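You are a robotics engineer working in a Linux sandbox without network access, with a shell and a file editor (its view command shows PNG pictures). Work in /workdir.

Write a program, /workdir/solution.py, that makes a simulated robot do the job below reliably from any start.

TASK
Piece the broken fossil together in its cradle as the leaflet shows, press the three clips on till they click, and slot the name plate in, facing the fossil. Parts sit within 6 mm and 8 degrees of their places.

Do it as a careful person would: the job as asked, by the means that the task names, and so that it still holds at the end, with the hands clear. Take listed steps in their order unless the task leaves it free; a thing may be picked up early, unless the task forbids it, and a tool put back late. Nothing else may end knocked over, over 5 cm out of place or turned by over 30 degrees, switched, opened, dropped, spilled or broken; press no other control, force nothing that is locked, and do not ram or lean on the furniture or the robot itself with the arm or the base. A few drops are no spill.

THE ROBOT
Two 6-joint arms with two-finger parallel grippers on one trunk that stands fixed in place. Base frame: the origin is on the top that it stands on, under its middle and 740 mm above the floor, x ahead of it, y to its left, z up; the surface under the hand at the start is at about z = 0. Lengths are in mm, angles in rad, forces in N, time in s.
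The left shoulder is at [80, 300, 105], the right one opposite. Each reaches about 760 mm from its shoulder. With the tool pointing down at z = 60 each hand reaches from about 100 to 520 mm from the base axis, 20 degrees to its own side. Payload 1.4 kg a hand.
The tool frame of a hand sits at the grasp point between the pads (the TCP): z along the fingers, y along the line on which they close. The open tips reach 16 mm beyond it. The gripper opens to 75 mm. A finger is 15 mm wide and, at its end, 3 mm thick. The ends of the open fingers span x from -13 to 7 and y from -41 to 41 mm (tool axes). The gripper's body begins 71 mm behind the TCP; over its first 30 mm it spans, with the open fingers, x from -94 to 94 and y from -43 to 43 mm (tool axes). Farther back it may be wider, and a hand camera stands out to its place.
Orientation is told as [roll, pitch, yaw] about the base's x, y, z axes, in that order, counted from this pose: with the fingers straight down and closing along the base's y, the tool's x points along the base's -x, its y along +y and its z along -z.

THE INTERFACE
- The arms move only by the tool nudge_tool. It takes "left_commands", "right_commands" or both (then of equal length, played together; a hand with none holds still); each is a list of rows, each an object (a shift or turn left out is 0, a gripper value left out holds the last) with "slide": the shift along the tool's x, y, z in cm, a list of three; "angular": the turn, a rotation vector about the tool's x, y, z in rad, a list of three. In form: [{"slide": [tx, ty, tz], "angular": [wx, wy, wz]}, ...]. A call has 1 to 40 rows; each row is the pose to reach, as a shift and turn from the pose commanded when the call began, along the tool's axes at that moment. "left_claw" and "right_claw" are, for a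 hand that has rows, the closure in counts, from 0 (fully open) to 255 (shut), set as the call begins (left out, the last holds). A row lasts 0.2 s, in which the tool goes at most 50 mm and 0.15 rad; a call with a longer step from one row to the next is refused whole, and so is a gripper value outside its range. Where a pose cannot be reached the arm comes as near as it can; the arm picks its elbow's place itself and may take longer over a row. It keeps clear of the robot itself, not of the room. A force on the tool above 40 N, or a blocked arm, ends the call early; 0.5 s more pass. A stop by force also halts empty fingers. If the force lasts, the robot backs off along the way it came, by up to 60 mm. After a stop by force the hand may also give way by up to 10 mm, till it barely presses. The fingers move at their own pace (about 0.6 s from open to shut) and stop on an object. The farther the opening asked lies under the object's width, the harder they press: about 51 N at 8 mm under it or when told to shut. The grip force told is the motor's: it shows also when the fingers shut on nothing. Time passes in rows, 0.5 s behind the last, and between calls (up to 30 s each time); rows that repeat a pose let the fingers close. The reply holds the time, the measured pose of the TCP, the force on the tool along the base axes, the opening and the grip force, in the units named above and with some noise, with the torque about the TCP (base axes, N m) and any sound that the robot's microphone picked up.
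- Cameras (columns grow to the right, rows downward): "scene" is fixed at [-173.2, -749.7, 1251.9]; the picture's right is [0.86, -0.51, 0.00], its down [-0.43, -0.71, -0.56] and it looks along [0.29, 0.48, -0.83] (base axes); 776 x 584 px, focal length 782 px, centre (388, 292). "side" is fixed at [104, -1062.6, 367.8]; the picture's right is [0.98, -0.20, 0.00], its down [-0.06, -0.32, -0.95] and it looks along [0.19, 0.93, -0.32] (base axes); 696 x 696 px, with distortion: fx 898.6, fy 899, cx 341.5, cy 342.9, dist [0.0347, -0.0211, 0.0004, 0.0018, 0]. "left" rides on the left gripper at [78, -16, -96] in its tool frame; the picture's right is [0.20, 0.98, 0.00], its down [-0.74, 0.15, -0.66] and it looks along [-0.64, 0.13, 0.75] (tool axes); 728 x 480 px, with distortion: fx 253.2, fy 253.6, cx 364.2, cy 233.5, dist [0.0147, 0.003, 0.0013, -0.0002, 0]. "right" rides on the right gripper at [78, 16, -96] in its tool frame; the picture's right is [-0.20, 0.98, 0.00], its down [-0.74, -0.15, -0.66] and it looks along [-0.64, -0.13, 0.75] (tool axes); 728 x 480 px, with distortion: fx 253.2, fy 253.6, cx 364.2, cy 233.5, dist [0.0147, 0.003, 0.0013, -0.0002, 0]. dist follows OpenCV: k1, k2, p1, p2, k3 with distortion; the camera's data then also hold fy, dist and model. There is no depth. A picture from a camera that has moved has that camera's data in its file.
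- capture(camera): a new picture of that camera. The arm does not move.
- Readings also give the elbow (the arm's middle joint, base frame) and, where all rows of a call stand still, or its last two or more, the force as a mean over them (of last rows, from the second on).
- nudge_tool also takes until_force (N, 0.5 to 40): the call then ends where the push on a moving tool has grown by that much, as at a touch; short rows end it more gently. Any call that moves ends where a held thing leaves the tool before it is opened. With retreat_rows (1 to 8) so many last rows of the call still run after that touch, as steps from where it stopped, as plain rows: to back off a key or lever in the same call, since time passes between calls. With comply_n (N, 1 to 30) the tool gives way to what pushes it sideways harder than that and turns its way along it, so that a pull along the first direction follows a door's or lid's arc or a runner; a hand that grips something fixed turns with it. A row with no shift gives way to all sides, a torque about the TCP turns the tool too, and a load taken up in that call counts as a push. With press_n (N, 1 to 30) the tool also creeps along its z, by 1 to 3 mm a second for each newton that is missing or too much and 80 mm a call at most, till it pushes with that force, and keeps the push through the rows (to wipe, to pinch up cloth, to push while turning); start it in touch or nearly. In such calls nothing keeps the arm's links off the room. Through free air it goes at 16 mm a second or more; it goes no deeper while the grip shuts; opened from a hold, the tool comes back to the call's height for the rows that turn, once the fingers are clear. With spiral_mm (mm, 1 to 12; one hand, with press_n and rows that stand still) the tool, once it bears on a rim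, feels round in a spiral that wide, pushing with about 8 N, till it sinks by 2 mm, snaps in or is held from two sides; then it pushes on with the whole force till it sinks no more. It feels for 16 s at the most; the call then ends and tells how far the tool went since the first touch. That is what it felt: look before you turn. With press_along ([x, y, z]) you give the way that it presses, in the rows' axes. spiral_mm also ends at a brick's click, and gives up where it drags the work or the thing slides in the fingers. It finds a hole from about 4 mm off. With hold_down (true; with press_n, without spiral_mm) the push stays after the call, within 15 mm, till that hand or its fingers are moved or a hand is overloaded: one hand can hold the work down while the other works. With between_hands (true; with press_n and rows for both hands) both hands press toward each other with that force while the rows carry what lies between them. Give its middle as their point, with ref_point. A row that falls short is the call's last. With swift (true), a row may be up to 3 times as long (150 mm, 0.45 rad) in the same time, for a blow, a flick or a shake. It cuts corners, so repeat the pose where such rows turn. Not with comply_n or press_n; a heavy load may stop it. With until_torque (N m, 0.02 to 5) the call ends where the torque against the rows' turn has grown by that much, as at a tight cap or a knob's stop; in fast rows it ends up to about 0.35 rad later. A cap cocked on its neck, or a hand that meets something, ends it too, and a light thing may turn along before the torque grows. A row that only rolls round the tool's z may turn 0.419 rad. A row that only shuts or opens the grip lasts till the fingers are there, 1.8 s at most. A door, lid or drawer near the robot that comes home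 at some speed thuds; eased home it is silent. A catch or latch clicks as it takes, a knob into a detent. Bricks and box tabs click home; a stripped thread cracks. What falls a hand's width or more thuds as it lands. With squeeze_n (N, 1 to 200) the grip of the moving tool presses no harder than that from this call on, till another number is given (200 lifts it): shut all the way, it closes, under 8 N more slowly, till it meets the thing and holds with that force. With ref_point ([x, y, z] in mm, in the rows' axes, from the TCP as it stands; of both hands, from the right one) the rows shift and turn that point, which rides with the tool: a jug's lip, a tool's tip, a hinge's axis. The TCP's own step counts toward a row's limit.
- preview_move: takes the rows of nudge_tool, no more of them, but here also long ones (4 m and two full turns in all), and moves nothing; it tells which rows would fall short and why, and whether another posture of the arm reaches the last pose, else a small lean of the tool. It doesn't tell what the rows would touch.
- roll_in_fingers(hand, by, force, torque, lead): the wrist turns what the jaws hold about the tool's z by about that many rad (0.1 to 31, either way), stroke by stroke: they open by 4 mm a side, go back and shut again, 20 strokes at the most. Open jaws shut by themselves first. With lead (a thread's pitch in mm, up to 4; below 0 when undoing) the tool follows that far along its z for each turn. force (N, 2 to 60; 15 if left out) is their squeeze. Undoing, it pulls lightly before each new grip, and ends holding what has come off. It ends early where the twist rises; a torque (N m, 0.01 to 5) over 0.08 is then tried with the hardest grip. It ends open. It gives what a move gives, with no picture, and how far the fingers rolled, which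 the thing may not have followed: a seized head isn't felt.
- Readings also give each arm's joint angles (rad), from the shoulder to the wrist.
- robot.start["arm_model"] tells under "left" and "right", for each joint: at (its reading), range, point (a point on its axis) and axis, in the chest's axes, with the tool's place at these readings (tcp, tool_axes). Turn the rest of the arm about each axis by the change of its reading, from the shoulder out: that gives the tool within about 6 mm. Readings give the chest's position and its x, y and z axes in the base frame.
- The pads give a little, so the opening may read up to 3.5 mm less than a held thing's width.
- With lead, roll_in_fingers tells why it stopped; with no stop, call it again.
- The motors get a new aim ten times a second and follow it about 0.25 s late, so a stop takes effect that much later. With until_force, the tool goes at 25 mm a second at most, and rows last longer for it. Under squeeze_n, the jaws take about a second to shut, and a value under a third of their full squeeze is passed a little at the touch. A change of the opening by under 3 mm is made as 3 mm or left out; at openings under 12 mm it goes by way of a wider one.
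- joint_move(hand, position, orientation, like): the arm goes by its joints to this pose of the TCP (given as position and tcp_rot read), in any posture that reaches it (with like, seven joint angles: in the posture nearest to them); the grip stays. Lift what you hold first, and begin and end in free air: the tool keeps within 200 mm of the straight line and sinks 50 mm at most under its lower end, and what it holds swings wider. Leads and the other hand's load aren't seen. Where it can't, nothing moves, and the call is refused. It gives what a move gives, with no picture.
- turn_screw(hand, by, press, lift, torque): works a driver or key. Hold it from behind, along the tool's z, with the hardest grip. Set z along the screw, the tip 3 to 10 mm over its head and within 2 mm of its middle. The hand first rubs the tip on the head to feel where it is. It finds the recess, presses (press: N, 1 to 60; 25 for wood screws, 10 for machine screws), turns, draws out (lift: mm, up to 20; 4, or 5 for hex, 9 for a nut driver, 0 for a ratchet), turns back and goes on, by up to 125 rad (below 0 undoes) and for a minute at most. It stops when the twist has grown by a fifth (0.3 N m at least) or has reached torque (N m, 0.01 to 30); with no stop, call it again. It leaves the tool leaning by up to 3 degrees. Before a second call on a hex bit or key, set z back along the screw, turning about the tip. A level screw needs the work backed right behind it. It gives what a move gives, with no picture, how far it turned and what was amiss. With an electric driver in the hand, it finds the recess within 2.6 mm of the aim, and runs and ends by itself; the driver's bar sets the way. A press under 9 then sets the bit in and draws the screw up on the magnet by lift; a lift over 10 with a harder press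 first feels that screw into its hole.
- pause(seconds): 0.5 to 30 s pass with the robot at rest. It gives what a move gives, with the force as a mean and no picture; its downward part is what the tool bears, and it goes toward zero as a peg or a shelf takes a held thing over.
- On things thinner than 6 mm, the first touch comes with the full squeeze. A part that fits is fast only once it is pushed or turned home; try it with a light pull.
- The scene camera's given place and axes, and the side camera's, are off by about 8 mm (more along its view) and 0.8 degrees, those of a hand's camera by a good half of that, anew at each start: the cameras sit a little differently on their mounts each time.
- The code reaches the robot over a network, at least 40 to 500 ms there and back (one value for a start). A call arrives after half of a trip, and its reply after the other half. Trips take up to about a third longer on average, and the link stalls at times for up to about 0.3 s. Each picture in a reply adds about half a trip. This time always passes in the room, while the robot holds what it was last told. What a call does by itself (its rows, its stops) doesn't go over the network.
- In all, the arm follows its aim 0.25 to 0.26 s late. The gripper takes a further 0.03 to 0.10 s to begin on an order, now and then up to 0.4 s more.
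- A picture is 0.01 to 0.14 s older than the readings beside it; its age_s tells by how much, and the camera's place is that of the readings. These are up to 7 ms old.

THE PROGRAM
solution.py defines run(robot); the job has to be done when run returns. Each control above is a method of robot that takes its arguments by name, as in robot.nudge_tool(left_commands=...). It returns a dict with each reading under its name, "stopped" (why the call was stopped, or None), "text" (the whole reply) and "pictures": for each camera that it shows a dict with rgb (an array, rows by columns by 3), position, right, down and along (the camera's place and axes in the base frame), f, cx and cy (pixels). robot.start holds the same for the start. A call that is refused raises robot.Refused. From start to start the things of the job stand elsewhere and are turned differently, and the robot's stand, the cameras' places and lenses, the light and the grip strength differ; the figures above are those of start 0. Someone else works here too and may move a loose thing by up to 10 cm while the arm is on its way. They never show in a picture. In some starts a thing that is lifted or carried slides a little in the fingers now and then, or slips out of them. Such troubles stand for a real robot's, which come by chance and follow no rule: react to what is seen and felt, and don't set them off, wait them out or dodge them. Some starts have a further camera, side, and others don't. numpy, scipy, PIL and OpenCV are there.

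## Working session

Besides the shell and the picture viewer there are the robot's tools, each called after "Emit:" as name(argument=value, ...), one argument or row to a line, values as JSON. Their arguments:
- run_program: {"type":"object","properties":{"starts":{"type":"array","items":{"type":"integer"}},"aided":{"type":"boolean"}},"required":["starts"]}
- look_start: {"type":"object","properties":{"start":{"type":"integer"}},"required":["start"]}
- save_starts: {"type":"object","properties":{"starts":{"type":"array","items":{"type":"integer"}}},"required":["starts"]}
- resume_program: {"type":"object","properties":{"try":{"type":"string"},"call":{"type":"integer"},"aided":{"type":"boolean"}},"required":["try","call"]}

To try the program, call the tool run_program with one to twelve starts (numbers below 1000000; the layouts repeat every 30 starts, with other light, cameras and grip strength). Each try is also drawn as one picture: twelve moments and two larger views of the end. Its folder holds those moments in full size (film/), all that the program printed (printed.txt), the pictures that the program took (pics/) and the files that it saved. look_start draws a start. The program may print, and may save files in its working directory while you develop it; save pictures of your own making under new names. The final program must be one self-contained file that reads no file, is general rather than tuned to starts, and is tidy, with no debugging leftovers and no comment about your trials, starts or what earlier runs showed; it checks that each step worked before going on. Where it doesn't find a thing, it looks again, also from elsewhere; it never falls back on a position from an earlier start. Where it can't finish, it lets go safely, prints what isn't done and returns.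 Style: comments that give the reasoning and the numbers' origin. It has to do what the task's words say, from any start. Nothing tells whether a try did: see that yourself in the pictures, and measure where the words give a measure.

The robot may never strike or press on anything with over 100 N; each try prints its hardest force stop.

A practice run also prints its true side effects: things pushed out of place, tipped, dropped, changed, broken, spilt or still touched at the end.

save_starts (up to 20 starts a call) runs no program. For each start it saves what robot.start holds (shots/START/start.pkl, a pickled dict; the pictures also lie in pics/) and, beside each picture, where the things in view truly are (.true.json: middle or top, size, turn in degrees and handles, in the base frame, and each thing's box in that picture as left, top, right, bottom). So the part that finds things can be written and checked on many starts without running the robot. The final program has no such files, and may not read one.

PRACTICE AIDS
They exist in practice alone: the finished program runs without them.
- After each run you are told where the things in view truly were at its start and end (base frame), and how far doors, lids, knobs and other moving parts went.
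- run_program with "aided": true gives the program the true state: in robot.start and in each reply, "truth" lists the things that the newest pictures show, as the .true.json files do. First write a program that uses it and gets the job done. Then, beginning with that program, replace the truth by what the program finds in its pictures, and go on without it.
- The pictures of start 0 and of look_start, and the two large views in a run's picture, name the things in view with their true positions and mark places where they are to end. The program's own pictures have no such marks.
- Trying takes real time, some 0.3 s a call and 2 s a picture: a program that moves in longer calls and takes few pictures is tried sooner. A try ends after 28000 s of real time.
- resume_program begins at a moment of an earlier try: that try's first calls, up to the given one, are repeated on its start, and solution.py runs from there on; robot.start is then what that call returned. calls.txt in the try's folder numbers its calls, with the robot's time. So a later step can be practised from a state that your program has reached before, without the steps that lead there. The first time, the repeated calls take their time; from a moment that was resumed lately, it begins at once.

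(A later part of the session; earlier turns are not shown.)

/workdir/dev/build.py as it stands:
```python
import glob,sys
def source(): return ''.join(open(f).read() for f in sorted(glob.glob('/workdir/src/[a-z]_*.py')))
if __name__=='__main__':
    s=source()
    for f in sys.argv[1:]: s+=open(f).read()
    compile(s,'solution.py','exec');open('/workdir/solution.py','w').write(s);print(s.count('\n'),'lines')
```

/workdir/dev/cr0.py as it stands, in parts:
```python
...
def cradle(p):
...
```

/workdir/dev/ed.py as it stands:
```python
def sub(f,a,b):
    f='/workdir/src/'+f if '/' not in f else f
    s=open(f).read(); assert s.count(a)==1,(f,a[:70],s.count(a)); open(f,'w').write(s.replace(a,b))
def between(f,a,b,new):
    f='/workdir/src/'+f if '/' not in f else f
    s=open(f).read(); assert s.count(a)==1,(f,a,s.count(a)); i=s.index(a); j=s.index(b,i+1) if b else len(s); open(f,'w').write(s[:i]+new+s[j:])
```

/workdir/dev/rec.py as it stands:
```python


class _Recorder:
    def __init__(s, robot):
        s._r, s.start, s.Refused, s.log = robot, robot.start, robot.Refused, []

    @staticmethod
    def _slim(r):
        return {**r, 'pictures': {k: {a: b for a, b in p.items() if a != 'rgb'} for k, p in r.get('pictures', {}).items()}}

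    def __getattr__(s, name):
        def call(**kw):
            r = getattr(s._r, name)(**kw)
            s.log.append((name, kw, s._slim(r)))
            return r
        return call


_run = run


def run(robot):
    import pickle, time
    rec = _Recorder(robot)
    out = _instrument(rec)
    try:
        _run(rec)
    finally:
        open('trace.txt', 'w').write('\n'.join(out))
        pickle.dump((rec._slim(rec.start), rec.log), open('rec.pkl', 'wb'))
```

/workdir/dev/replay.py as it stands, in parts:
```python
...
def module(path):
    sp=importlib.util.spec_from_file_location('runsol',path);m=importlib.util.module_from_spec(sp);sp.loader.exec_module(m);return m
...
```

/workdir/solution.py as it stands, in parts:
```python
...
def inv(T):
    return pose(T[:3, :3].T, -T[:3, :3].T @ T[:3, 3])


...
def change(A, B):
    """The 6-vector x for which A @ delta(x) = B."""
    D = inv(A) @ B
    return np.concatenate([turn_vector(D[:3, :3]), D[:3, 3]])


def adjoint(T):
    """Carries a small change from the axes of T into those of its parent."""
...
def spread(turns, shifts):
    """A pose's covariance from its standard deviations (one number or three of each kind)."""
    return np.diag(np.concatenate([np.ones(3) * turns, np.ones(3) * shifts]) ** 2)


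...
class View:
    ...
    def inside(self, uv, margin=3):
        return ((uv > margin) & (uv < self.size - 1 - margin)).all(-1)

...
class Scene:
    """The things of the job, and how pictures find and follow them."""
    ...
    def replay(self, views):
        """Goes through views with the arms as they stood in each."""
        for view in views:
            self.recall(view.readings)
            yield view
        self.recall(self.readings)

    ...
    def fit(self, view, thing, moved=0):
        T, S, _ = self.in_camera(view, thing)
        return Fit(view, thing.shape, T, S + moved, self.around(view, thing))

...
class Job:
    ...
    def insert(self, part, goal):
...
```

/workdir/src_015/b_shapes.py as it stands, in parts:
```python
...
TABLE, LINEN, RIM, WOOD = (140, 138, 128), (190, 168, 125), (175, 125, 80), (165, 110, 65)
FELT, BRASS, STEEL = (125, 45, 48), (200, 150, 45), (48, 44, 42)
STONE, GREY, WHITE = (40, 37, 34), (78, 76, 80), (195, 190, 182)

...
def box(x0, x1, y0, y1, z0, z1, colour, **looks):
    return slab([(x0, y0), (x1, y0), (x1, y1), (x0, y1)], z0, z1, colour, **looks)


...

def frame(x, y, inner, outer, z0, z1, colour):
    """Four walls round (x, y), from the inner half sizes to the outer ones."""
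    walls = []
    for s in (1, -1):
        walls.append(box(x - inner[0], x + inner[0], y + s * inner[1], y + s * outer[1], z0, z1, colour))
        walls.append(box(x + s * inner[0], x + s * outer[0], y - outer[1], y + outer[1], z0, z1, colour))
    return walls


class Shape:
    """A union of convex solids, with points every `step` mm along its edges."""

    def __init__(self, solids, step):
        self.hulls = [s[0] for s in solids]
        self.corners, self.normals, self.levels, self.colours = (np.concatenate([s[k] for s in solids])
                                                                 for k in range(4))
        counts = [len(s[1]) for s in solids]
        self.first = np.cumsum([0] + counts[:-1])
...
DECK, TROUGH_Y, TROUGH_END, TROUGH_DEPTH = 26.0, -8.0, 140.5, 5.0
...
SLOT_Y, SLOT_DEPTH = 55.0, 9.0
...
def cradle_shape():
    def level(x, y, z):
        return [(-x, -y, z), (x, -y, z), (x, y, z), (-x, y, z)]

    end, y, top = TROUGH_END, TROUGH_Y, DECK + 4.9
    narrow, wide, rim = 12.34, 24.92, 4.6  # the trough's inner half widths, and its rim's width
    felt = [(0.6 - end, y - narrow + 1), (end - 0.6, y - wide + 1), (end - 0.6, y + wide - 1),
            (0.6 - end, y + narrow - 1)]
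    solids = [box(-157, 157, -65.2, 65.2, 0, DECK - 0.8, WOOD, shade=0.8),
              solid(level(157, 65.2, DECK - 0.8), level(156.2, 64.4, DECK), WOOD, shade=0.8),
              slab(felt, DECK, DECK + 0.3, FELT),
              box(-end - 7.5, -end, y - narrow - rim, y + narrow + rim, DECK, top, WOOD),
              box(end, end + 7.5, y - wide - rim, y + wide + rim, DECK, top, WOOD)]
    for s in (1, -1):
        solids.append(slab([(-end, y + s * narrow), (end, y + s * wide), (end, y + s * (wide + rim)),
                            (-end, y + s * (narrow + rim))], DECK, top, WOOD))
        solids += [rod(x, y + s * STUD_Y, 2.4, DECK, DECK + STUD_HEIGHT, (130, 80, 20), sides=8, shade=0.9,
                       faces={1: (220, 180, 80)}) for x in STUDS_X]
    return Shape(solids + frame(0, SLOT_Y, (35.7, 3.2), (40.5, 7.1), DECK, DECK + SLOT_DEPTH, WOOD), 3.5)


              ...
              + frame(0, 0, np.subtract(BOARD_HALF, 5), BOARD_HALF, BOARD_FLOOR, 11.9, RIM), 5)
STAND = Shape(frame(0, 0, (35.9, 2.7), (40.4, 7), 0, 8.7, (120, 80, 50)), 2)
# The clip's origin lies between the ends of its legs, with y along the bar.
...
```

View /workdir/v/a.png

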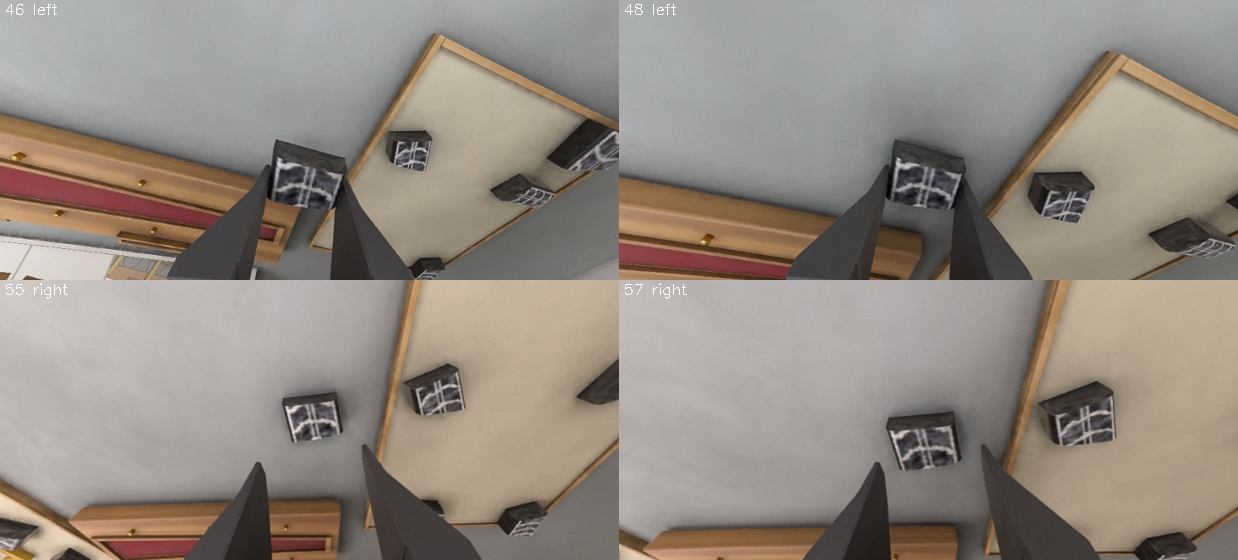

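```bash
cd /workdir && cat > e3.py <<'EOF'
import sys; sys.path.insert(0,'dev')
from ed import *
f='b_shapes.py'
between(f,'def frame(','class Shape','''def frame(x, y, inner, outer, z0, z1, colour, inside=None):
    """Four walls round (x, y), from the inner half sizes to the outer ones. A narrow slot has a dark inside."""
    solids = [] if inside is None else [box(x - inner[0], x + inner[0], y - inner[1], y + inner[1], z0, z0 + 0.1, inside)]
    for s in (1, -1):
        solids.append(box(x - inner[0], x + inner[0], y + s * inner[1], y + s * outer[1], z0, z1, colour,
                          faces=inside and {2: inside}))
        solids.append(box(x + s * inner[0], x + s * outer[0], y - outer[1], y + outer[1], z0, z1, colour,
                          faces=inside and {5: inside}))
    return solids


''')
sub(f,'STONE, GREY, WHITE = (40, 37, 34), (78, 76, 80), (195, 190, 182)','STONE, GREY, WHITE, SHADOW = (40, 37, 34), (78, 76, 80), (195, 190, 182), (38, 27, 20)')
sub(f,'(35.7, 3.2), (40.5, 7.1), DECK, DECK + SLOT_DEPTH, WOOD), 3.5)','(35.7, 3), (40.5, 7.1), DECK, DECK + SLOT_DEPTH, WOOD, SHADOW), 3.5)')
sub(f,'0, 8.7, (120, 80, 50)), 2)','0, 8.7, (120, 80, 50), SHADOW), 2)')
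EOF
python e3.py && python dev/build.py dev/trace.py dev/rec.py && cat > t50.py <<'EOF'
# plate qualities at the pose held from the first look on, old and new shapes
from dev.replay import *
import sys
N=module('/workdir/solution.py')
for run in sys.argv[1:]:
    out=[];keep={}
    def hook(m,job,robot):
        def new(s,view,thing,*a,old=m.Scene.follow):
            if thing.kind=='plate' and isinstance(thing.parent,m.Arm) and len(out)<6 and len(robot.log) not in keep:
                keep[len(robot.log)]=1
                keep.setdefault('T',thing.T.copy());T0=thing.T;thing.T=keep['T']
                A=m.adjoint(m.inv(thing.T));row='%d'%len(robot.log)
                for cr,st in ((m.CRADLE,m.STAND),(N.CRADLE,N.STAND)):
                    s.cradle.shape,s.stand.shape=cr,st
                    f=s.fit(view,thing);g=s.fit(view,thing,A@m.spread((.002,.15,.002),(5,.05,5))@A.T);d=m.change(f.T,g.T)
                    row+=' %.2f>%.2f(%.0f,%.0f)'%(f.quality,g.quality,np.degrees(np.linalg.norm(d[:3])),np.linalg.norm(d[3:]))
                s.cradle.shape,s.stand.shape=m.CRADLE,m.STAND;thing.T=T0;out.append(row)
                if len(out)==6: raise Done
            return old(s,view,thing,*a)
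        m.Scene.follow=new
        def conf(s,view,thing,old=m.Scene.confirm):
            if thing.kind=='plate':
                q=[]
                for st in (m.STAND,N.STAND): s.stand.shape=st;q.append(s.fit(view,thing,m.spread(.02,1)).quality)
                s.stand.shape=m.STAND;print('  confirm %.2f %.2f'%tuple(q))
            return old(s,view,thing)
        m.Scene.confirm=conf
    replay('runs/'+run,hook=hook);print(run,' | '.join(out),flush=True)
EOF
export OMP_NUM_THREADS=1; time (python t50.py 016_start27 016_start8 016_start7 > /tmp/a1 & python t50.py 016_start16 016_start11 > /tmp/a2; wait); cat /tmp/a1 /tmp/a2
```

```text
2166 lines
  confirm 0.53 0.44
016_start27 418 0.49>0.49(0,0) 0.49>0.50(0,0) | 421 0.72>0.69(0,0) 0.75>0.72(0,0) | 423 0.51>0.51(5,5) 0.56>0.61(1,1) | 425 0.52>0.54(0,1) 0.66>0.66(0,0) | 428 0.51>0.54(0,1) 0.65>0.67(0,1) | 433 0.51>0.55(1,1) 0.63>0.64(0,1)
  confirm 0.63 0.64
016_start8 484 0.58>0.57(0,0) 0.62>0.63(1,1) | 487 0.54>0.53(1,3) 0.53>0.52(1,3) | 489 0.47>0.49(0,2) 0.52>0.54(0,3) | 491 0.38>0.41(3,5) 0.44>0.48(2,5) | 494 0.54>0.49(2,5) 0.54>0.50(3,7) | 496 0.55>0.48(3,6) 0.55>0.49(3,6)
  confirm 0.56 0.46
016_start7 424 0.43>0.47(1,0) 0.48>0.47(1,0) | 426 0.35>0.56(1,4) 0.41>0.64(1,4) | 428 0.26>0.52(2,7) 0.32>0.59(0,3) | 430 0.25>0.54(1,9) 0.38>0.55(1,8) | 433 0.25>0.48(2,6) 0.29>0.53(2,6) | 435 0.31>0.66(3,4) 0.32>0.60(3,2)
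  confirm 0.81 0.81
016_start16 360 0.73>0.76(0,1) 0.73>0.76(0,1) | 363 0.60>0.64(1,2) 0.69>0.69(0,1) | 365 0.57>0.59(2,4) 0.65>0.68(1,2) | 367 0.42>0.68(2,3) 0.63>0.64(1,3) | 370 0.51>0.52(5,7) 0.66>0.65(1,2) | 375 0.41>0.53(3,7) 0.66>0.66(1,1)
  confirm 0.44 0.44
  confirm 0.75 0.76
016_start11 459 0.83>0.84(0,1) 0.83>0.84(0,1) | 462 0.68>0.69(1,1) 0.68>0.69(1,1) | 464 0.43>0.44(1,1) 0.61>0.63(0,1) | 466 0.41>0.52(3,6) 0.61>0.65(0,1) | 469 0.60>0.52(0,1) 0.54>0.49(0,3) | 474 0.59>0.60(0,0) 0.54>0.54(1,3)
real	2m52.253s
user	4m38.590s
sys	0m1.186s
```

```bash
cd /workdir && wc -l src/*.py && cat src/h_job.py
```

```text
   163 src/a_geometry.py
   209 src/b_shapes.py
   172 src/c_vision.py
   157 src/d_state.py
   475 src/e_scene.py
   311 src/f_planning.py
   104 src/g_motion.py
   478 src/h_job.py
  2069 total


# -------------------------------------------------------------------------------------- the job

# Tool poses (x, y, z, yaw, pitch) of the right hand, mirrored for the left, whose pictures cover the table.
# The wrist turns widely between them, which tells the joints' errors apart.
SURVEY = [(250, -360, 140, 0, 0.1), (320, -360, 150, 0.4, 0), (300, -370, 150, 1.3, 0.4), (270, -350, 150, 2.0, 0.4),
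          (360, -90, 120, 0.4, 0), (310, -90, 150, -1.0, 0.2), (320, -50, 150, -1.4, 0.2), (290, -200, 150, -1.6, 0.4)]
LOOKOUTS = [np.array([x, y, 10.0]) for x in (180, 360) for y in range(-560, 461, 170)]
PUSHED = spread((0.002, 0.002, 0.05), (5, 5, 0.3))  # how a board or the cradle may have been shifted
SETTLED = spread(0.05, 2)  # how a part may move as it is let go
# Where a part is aimed, one hop after another, till it drops into its guide: a sunflower spiral 3 mm wide.
AIMS = [np.zeros(2)] + [0.65 * math.sqrt(k) * rz(2.4 * k - 0.8)[:2, 0] for k in range(22)]
# In their places the pieces keep 1 mm from each other and from the trough's ends, so there are only 10 mm to
# spare. To leave room for the last piece, the others go this far toward the wide end: well within the task's 6 mm.
GAP, CLOSE_UP = 1.0, 2.5
ENTRY = {"piece": TROUGH_DEPTH, "clip": STUD_HEIGHT, "plate": SLOT_DEPTH}  # how deep each kind goes into its guide


class Job:
    def __init__(self, robot):
        self.robot, self.scene = robot, Scene(robot.start)
        self.planner = Planner(self.scene)
        self.motion = Motion(robot, self.scene, self.planner)
        scene = self.scene
        # The places in the cradle's frame, in the leaflet's order. The pieces lie on 0.3 mm of felt.
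        self.places = {scene.pieces[k]: shift(PIECE_X[k], TROUGH_Y, DECK + 0.3) for k in reversed(range(9))}
        self.places.update({clip: shift(x, TROUGH_Y, DECK) for clip, x in zip(scene.clips, STUDS_X)})
        self.places[scene.plate] = shift(0, SLOT_Y, DECK)
        self.setbacks = 0  # how many steps in a row have failed
        self.unplanned = collections.Counter()  # how often no way was found for a part
        self.checked = False  # whether the finished fossil has been looked over

    # Looking

    def look_at(self, place, axis=None, choice=0):
        """A view of a place from above, by an arm that holds something if there is one. None if out of reach."""
        arms = [arm for arm in self.scene.arms if self.scene.held(arm)] or self.scene.arms
        options = self.planner.viewpoints(place, arms, axis)
        if not options:
            return None
        arm, posture = options[min(3 * choice, len(options) - 1)]
        self.motion.go(arm, posture, self.planner.far_edge(place), None if self.scene.held(arm) else 0)
        view = self.motion.look(arm)
        self.follow_ground(view, place)
        return view

    def find_in(self, views):
        """Looks in the views for all that is not found."""
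        scene = self.scene
        if scene.cradle.T is None:
            scene.find_cradle(views)
        for board in scene.boards:
            if board.T is None:
                scene.find_board(views, board)
        if scene.plate.T is None:
            scene.find_plate(views)
        scene.search(views, "piece")
        scene.search(views, "clip")

    def survey(self):
        scene, views = self.scene, []
        for arm in scene.arms:
            scene.see_fingers(View(arm, self.robot.start["pictures"][arm.name], scene.readings))
        for arm, (x, y, z, yaw, pitch) in itertools.product(scene.arms, SURVEY):
            T = pose(rz(-yaw * arm.side) @ ry(pitch) @ DOWN, (x, -y * arm.side, z))
            with contextlib.suppress(Setback):  # what a missed view would have shown is looked for later
                self.motion.go(arm, joint_angles(arm.side, T), opening=0)
            views.append(self.motion.look(arm))
            scene.note_tint(views[-1])
        self.find_in(views)
        scene.search(views, "piece", thorough=True)

    def search_at(self, part, place):
        """Looks at a place from up to three sides, for a part that may have fallen over there."""
        views, axis = [], None
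        for _ in range(3):
            view = self.look_at(place, axis)
            if view is not None:
                views.append(view)
                self.find_in([view])
                axis = rz(np.pi / 3) @ (view.arm.where()[:3, 0] if axis is None else axis)
            if part.T is not None or not views:
                return
        self.scene.search_fallen(views, part, place)
        if part.T is None and part.kind == "piece":
            self.scene.search(views, "piece", thorough=True)

    def find(self, thing):
        """Looks about for a thing: where it was last seen, then ever farther off, then from other sides."""
        scene, views, start = self.scene, [], np.array([300, -450.0, 10])
        if thing.last_seen is not None:
            start = np.r_[apply(thing.last_seen, thing.shape.centre)[:2], 10]
            if thing in scene.parts:
                self.search_at(thing, start)
        for choice in range(2):
            for place in sorted(LOOKOUTS, key=lambda p: np.linalg.norm(p - start)):
                if thing.T is not None:
                    return
                view = self.look_at(place, None, choice)
                if view is not None:
                    views.append(view)
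                    self.find_in([view])
            # Another piece may have been taken for this one: let them all be told apart anew.
            if thing.T is None and thing.kind == "piece":
                for piece in scene.loose("piece"):
                    piece.lose()
                scene.search(views, "piece", thorough=True)
            for place in scene.unexplained(views, thing.kind) if thing in scene.parts else []:
                if thing.T is None:
                    self.search_at(thing, place)
        if thing.T is None:
            raise LookupError(f"the {thing.name} is nowhere to be seen")

    def follow_ground(self, view, place):
        """Measures the cradle and the boards about a place, which also keeps the arm's errors known there."""
        for thing in [self.scene.cradle, *self.scene.boards]:
            if thing.T is not None and thing.shape.distance(apply(inv(thing.T), place[None]), 90) < 90:
                if self.scene.follow(view, thing, PUSHED) is False:
                    self.scene.forget(thing)

    def follow_around(self, view, place, but):
        """Measures all that lies about a place, so that the fingers keep clear of it."""
        self.follow_ground(view, place)
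        for part in self.scene.loose("piece") + self.scene.loose("clip"):
            if part is not but and part.T is not None and np.linalg.norm(part.middle() - place) < 120:
                if self.scene.follow(view, part, SETTLED) is False:
                    part.lose()
        self.find_in([view])

    def see_held(self, view, part):
        """A part can slide and turn between the pads, but only in their plane. False if it clearly does not show."""
        to_part = adjoint(inv(part.T))
        slid = to_part @ spread((0.01, 0.15, 0.01), (5, 0.2, 5)) @ to_part.T
        part.loosen(slid / 400)
        seen = self.scene.follow(view, part, slid, SHADED) or self.scene.follow(view, part, 9 * slid, SHADED)
        return seen is not False

    def follow_held(self, view, part):
        if not self.see_held(view, part):
            raise Setback(f"the {part.name} does not show between the fingers")

    # Handling

    def posture(self, arm, T, height, lean, pivot=None):
        posture = raised(arm, T, height, lean, pivot)
        if posture is None:
            raise Setback("out of reach")
        return posture[0]

    def hover(self, arm, T, lean, opening=None):
        """Travels to above a tool pose."""
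        height = self.planner.carrying_height() + 2 - self.planner.lowest(arm, T)
        height += max(0, self.planner.carrying_height() - self.planner.lowest(arm, arm.tool_at(self.posture(arm, T, height, lean))))
        self.motion.go(arm, self.posture(arm, T, height, lean), self.planner.far_edge(T[:3, 3]), opening)

    def grasp(self, arm, part, grip):
        """Shuts the fingers on a part. The pads centre it and turn its faces parallel to them."""
        self.motion.shut(arm, part)
        if not max(grip.width - 6, 0.2) < arm.opening < grip.width + 4:
            self.motion.open(arm, grip.width + PLAYS[1])
            raise Setback(f"the fingers do not close on the {part.name}'s width")
        pads = shift(0, 0, TIP - 4)
        T = inv(arm.where() @ pads) @ part.where()
        T = pose(turn(np.cross(T[:3, :3] @ grip.G[:3, 1], (0, 1, 0)))) @ T
        T = shift(0, -(T @ grip.G)[1, 3], 0) @ T
        S = spread((0.02, 0.025, 0.02), (1, 0.4, 0.8)) * (1 if grip.final else 4)
        part.put(pads @ T, adjoint(inv(T)) @ S @ adjoint(inv(T)).T, arm)
        part.grip = grip._replace(width=arm.opening + 1.5)

    def release(self, part, parent):
        arm = part.parent
        self.motion.move(arm, [arm.joints], 6)
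        part.hand_to(parent)
        self.motion.open(arm, max(part.grip.width + PLAYS[1], 16))
        part.loosen(spread(0.02, 1))

    def pick(self, part, hold):
        scene, arm, grip = self.scene, hold.arm, hold.grip
        self.hover(arm, part.where() @ grip.G, LEAN_TAKING, hold.opening)
        view = self.motion.look(arm)
        scene.see_fingers(view)
        self.follow_around(view, part.middle(), part)
        if part.T is None or not scene.confirm(view, part):
            part.lose()
            self.find_in([view])
            raise Setback(f"the {part.name} is not where it was")
        hold = self.planner.hold(arm, part, part.where(), grip, LEAN_TAKING, PLAYS)
        if hold is None:
            raise Setback(f"no room for the fingers at the {part.name}")
        over = 7 + apply(part.where(), part.shape.corners)[:, 2].max() - self.planner.lowest(arm, part.where() @ grip.G)
        self.motion.settle(arm, self.posture(arm, part.where() @ grip.G, over, LEAN_TAKING), 15,
                           **self.motion.claw(arm, hold.opening))
        view = self.motion.look(arm)
        self.follow_ground(view, part.middle())
        if part.T is None or not scene.follow(view, part, SETTLED, SHADED):
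            raise Setback(f"the {part.name} is not under the fingers")
        self.motion.settle(arm, self.posture(arm, part.where() @ grip.G, 0, LEAN_TAKING + 0.04), 7)
        self.grasp(arm, part, grip)
        self.motion.rise(arm)
        self.follow_held(self.motion.look(arm), part)

    def set_down(self, part, T):
        """Puts a held part on the ground. Unless it is upright and in plain view, it has to be found again."""
        arm = part.parent
        self.hover(arm, T @ inv(part.T), 0.04)
        view = self.motion.look(arm)
        self.see_held(view, part)
        self.follow_around(view, T[:3, 3], part)
        if min(self.planner.gaps(part.shape, shift(0, 0, 2) @ T, part)) < 1:
            raise Setback("the place for setting down is not free")
        self.motion.settle(arm, self.posture(arm, T @ inv(part.T), 8, 0.04, T[:3, 3]), 15)
        view = self.motion.look(arm)
        known = self.see_held(view, part) and T[2, 2] > 0.999
        self.follow_ground(view, T[:3, 3])
        self.lower(part, T)
        if known:
            part.put(*self.scene.resting(part, pose(T[:3, :3], part.T[:3, 3]), 0.05, 2))
        else:
            part.lose()

    def lower(self, part, T):
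        """Brings a part down till the ground bears it, and lets go."""
        arm = part.parent
        self.motion.move(arm, [self.posture(arm, T @ inv(part.T), -3, 0.04, T[:3, 3])], 4)
        self.release(part, None)
        self.motion.rise(arm)

    def put_aside(self, part):
        step = self.planner.next_step(part, [])
        if step is None:
            raise LookupError(f"there is no room to set down the {part.name}")
        self.set_down(part, step.T)

    def pass_over(self, part, step):
        scene, motion, giver, (taker, grip) = self.scene, self.motion, part.parent, step.taker[:2]
        motion.go(giver, self.posture(giver, step.T @ inv(part.T), 0, 0.1))
        self.follow_held(motion.look(giver), part)
        motion.travel(taker, self.posture(taker, part.where() @ grip.G @ shift(0, 0, -50), 0, 0.1),
                      opening=grip.width + PLAYS[0])
        leaving = taker
        try:
            for back in (18, 0):
                if not scene.follow(motion.look(taker), part, SETTLED, SHADED):
                    raise Setback(f"the other hand does not see the {part.name}")
                motion.settle(taker, self.posture(taker, part.where() @ grip.G @ shift(0, 0, -back), 0, 0.04), 8)
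            opening = part.grip.width + PLAYS[0]
            self.grasp(taker, part, grip)
            leaving = giver
            motion.open(giver, opening)
        finally:
            motion.move(leaving, [self.posture(leaving, leaving.where() @ shift(0, 0, -50), 0, 0.2)], 12)
        self.follow_held(motion.look(taker), part)

    # Putting the parts in

    def offset(self, part, place):
        """The part's turn and shift from a place in the cradle. A clip is the same either way round."""
        T = inv(self.scene.cradle.T) @ part.where()
        return change(place @ pose(rz(np.pi * (part.kind == "clip" and T[0, 0] * place[0, 0] < 0))), T)

    def is_home(self, part):
        """Down in its guide (a part on a rim is 5 mm up or more), and within the task's 6 mm and 8 degrees."""
        x = self.offset(part, self.places[part])
        return np.linalg.norm(x[:3]) < 0.11 and np.linalg.norm(x[3:5]) < 5.5 and x[5] < 2.8

    def watch(self, part):
        """Measures the held part, the cradle and the pieces next to its place, all in one picture."""
        scene, view = self.scene, self.motion.look(part.parent)
        self.follow_held(view, part)
        if not scene.follow(view, scene.cradle, PUSHED):
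            scene.forget(scene.cradle)
            raise Setback("the cradle is not where it was")
        for piece in scene.pieces:
            if piece.done and part.kind == "piece" and abs(self.places[piece] - self.places[part]).max() < 40:
                if scene.follow(view, piece, SETTLED) is False:
                    piece.done = False
                    raise Setback(f"the {piece.name} does not show in its place")

    def free_span(self, piece):
        """How far from its place a piece can go along the trough: toward the narrow end, and the wide one."""
        k, pieces, span = self.scene.pieces.index(piece), self.scene.pieces, []
        for j in (k - 1, k + 1):
            if j in (-1, 9):
                span.append((j - k) * GAP)
            else:
                span.append(pieces[j].T[0, 3] - PIECE_X[j] + (j - k) * GAP if pieces[j].done else (j - k) * 10)
        return span

    def aim(self, part, place, height, aside=(0, 0)):
        """The posture that holds a part over a place in the cradle."""
        T = self.scene.cradle.T @ place @ shift(*aside, 0)
        return self.posture(part.parent, T @ inv(part.T), height, LEAN_PLACING[part.kind], T[:3, 3])

    def enter(self, part, place):
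        """Gets a part into its guide. The arm is too soft to drag it over the rim, so it hops."""
        entry, trim = ENTRY[part.kind], np.zeros(2)
        for k, aim in enumerate(AIMS):
            lift = max(self.offset(part, place)[5], entry) + 5 if k else entry + 4
            self.motion.move(part.parent, [self.aim(part, place, h, aim + trim) for h in (lift, lift, -2, -2)], 4)
            if k % 4 == 1 or self.offset(part, place)[5] < entry / 2 + 0.5:
                self.watch(part)
            x = self.offset(part, place)
            if x[5] < entry / 2 + 0.5:
                return
            trim += 0.5 * np.clip(aim - x[3:5], -2, 2)
        raise Setback(f"the {part.name} does not go in")

    def approach(self, part, place, height):
        self.motion.settle(part.parent, self.aim(part, place, height), 10)
        self.watch(part)
        if self.offset(part, place)[5] > height + 4:
            raise Setback(f"something is in the {part.name}'s way")

    def lay_in(self, piece, place):
        """A piece goes down 4 mm short of its wider neighbour, and is then slid up to it."""
        k = self.scene.pieces.index(piece)
        for height in (27, TROUGH_DEPTH + 4):  # over the other pieces, then over the rim
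            low, high = self.free_span(piece)
            along = max(high - 4, (low + high) / 2) if k else high - 4
            self.approach(piece, place @ shift(along, 0, 0), height)
        along = max(along, min(low + 2.5, high))
        self.enter(piece, place @ shift(along, 0, 0))
        # Friction holds the soft arm back, so its aim moves on by what is missing.
        aim = goal = min(CLOSE_UP, (9 - k) * GAP) if k else along
        for _ in range(6):
            if self.offset(piece, place)[3] < goal - 0.5:
                self.motion.move(piece.parent, [self.aim(piece, place, 1, (aim, 0))], 3, shake=True)
                aim += min(goal - self.offset(piece, place)[3], 3)
        self.motion.move(piece.parent, [self.aim(piece, place, -1, self.offset(piece, place)[3:5])], 3)

    def seat(self, plate, place):
        """The camera sees the plate edge on, so a corner might hang unseen on the slot's end. A push of 3 N
        toward each end lets it drop."""
        posture, along = self.aim(plate, place, 0), self.scene.cradle.T[:3, 0]
        for force in (3 * along - 2 * UP, -3 * along - 2 * UP, -3 * UP):
            self.motion.press(plate.parent, posture, apply(self.scene.cradle.T, place[:3, 3]), force)

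    def press_on(self, clip, place):
        """A clip takes 5 to 25 N. The push grows till it is heard to snap."""
        arm, motion = clip.parent, self.motion
        posture, motion.clicked = self.aim(clip, place, 0), False
        try:
            for force in (10, 18, 26, 33):
                if not motion.clicked:
                    motion.press(arm, posture, apply(arm.tool_at(posture), (0, 0, 12)), -force * UP, 10)
        finally:
            motion.move(arm, [posture], 15)
        if not motion.clicked:
            raise Setback(f"the {clip.name} does not click")

    def insert(self, part, goal):
        scene, motion, arm = self.scene, self.motion, part.parent
        place = inv(scene.cradle.T) @ goal
        self.hover(arm, goal @ inv(part.T), LEAN_PLACING[part.kind])
        self.watch(part)
        if part.kind == "piece":
            self.lay_in(part, place)
        else:
            for height in (12, 4):
                self.approach(part, place, ENTRY[part.kind] + height)
            self.enter(part, place)
            self.press_on(part, place) if part.kind == "clip" else self.seat(part, place)
        self.release(part, scene.cradle)
        if part.kind == "clip":  # the click tells more than a picture could
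            part.put(place, spread(0.005, 0.3), scene.cradle)
            part.done = True
        motion.rise(arm)
        if part.kind == "piece":
            view = motion.look(arm)
            self.follow_ground(view, part.middle())
            part.done = part.T is not None and bool(scene.follow(view, part, SETTLED)) and self.is_home(part)

    def inspect(self, parts):
        """Looks at parts in the cradle from across the trough, which shows best how they lie. Those that are
        not home count as loose again."""
        scene, unseen, missed = self.scene, list(parts), set()
        for choice, part in itertools.product(range(2), parts):
            view = self.look_at(part.middle(), scene.cradle.T[:3, 1], choice) if part in unseen else None
            if scene.cradle.T is None:
                raise Setback("the cradle is not where it was")
            for other in list(unseen if view is not None else []):
                if np.linalg.norm(other.middle() - part.middle()) < 80:
                    seen = scene.follow(view, other, 4 * SETTLED)
                    if seen:
                        unseen.remove(other)
                    elif seen is False:
                        missed.add(other)
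        for part in parts:
            if part in missed and part in unseen:
                part.lose()
            else:
                part.done = self.is_home(part)
                part.hand_to(scene.cradle if part.done else None)

    # The whole

    def carry_on(self, part):
        """Picks a part up or brings it on by one step. Each step is planned from what is known now."""
        goal = self.scene.cradle.T @ self.places[part]
        step = self.planner.next_step(part, [goal] + [goal @ pose(rz(np.pi))] * (part.kind == "clip"))
        if step is None:
            self.unplanned[part] += 1
            if self.unplanned[part] > 2 or isinstance(part.parent, Arm):
                raise LookupError(f"no arm can bring the {part.name} to its place")
            part.lose()
            raise Setback(f"no grip fits the {part.name} as it was seen")
        try:
            if not isinstance(part.parent, Arm):
                self.pick(part, step.hold)
            elif step.kind == "home":
                self.insert(part, step.T)
            else:
                self.planner.shun(part, step.hold)
                self.set_down(part, step.T) if step.kind == "down" else self.pass_over(part, step)
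        except Setback:
            self.planner.shun(part, step.hold)
            raise

    def advance(self, part):
        """Does the next thing that the first unfinished part calls for."""
        scene = self.scene
        held = next(filter(None, map(scene.held, scene.arms)), None)
        if scene.cradle.T is None:
            self.find(scene.cradle)
        elif part.kind != "clip" and part.parent is scene.cradle:
            self.inspect([part])
        elif held is not None and (held is not part or self.setbacks > 2):
            self.put_aside(held)
        elif part.T is None:
            self.find(part)
        elif part.kind != "clip" and held is None and self.is_home(part):
            self.inspect([part])
        elif part.kind != "piece" and not self.checked:  # once the clips are on, no piece can be mended
            self.inspect(scene.pieces[::-1])
            self.checked = all(piece.done for piece in scene.pieces)
        else:
            self.carry_on(part)

    def work(self):
        steps = collections.Counter()
        while not all(part.done for part in self.places):
            part = next(part for part in self.places if not part.done)
            steps[part] += 1
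            if steps[part] > 40:  # a part takes 2 to 4 steps, and about 7 more after a fall
                raise LookupError(f"the {part.name} could not be put in")
            try:
                self.advance(part)
                self.setbacks = 0
            except (Setback, np.linalg.LinAlgError) as setback:
                print(f"Trying again: {setback}.")
                self.setbacks += 1

    def wind_up(self, arm):
        """Sets down what a hand still holds, at a free place or else where it is, and draws the hand back."""
        for attempt in range(4):
            with contextlib.suppress(Setback, LookupError):
                part = self.scene.held(arm)
                if part is not None and attempt < 2:
                    self.put_aside(part)
                elif part is not None:
                    self.lower(part, self.scene.resting(part, part.where(), 0, 0)[0])
                return self.motion.park(arm)

    def run(self):
        try:
            self.survey()
            self.work()
        except LookupError as trouble:
            print(f"Stopping: {trouble}.")
        for arm in sorted(self.scene.arms, key=lambda a: self.scene.held(a) is None):
            self.wind_up(arm)
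        left = [part.name for part in self.places if not part.done]
        print("Not done: " + ", ".join(left) if left else "The fossil is mounted.")


def run(robot):
    Job(robot).run()
```

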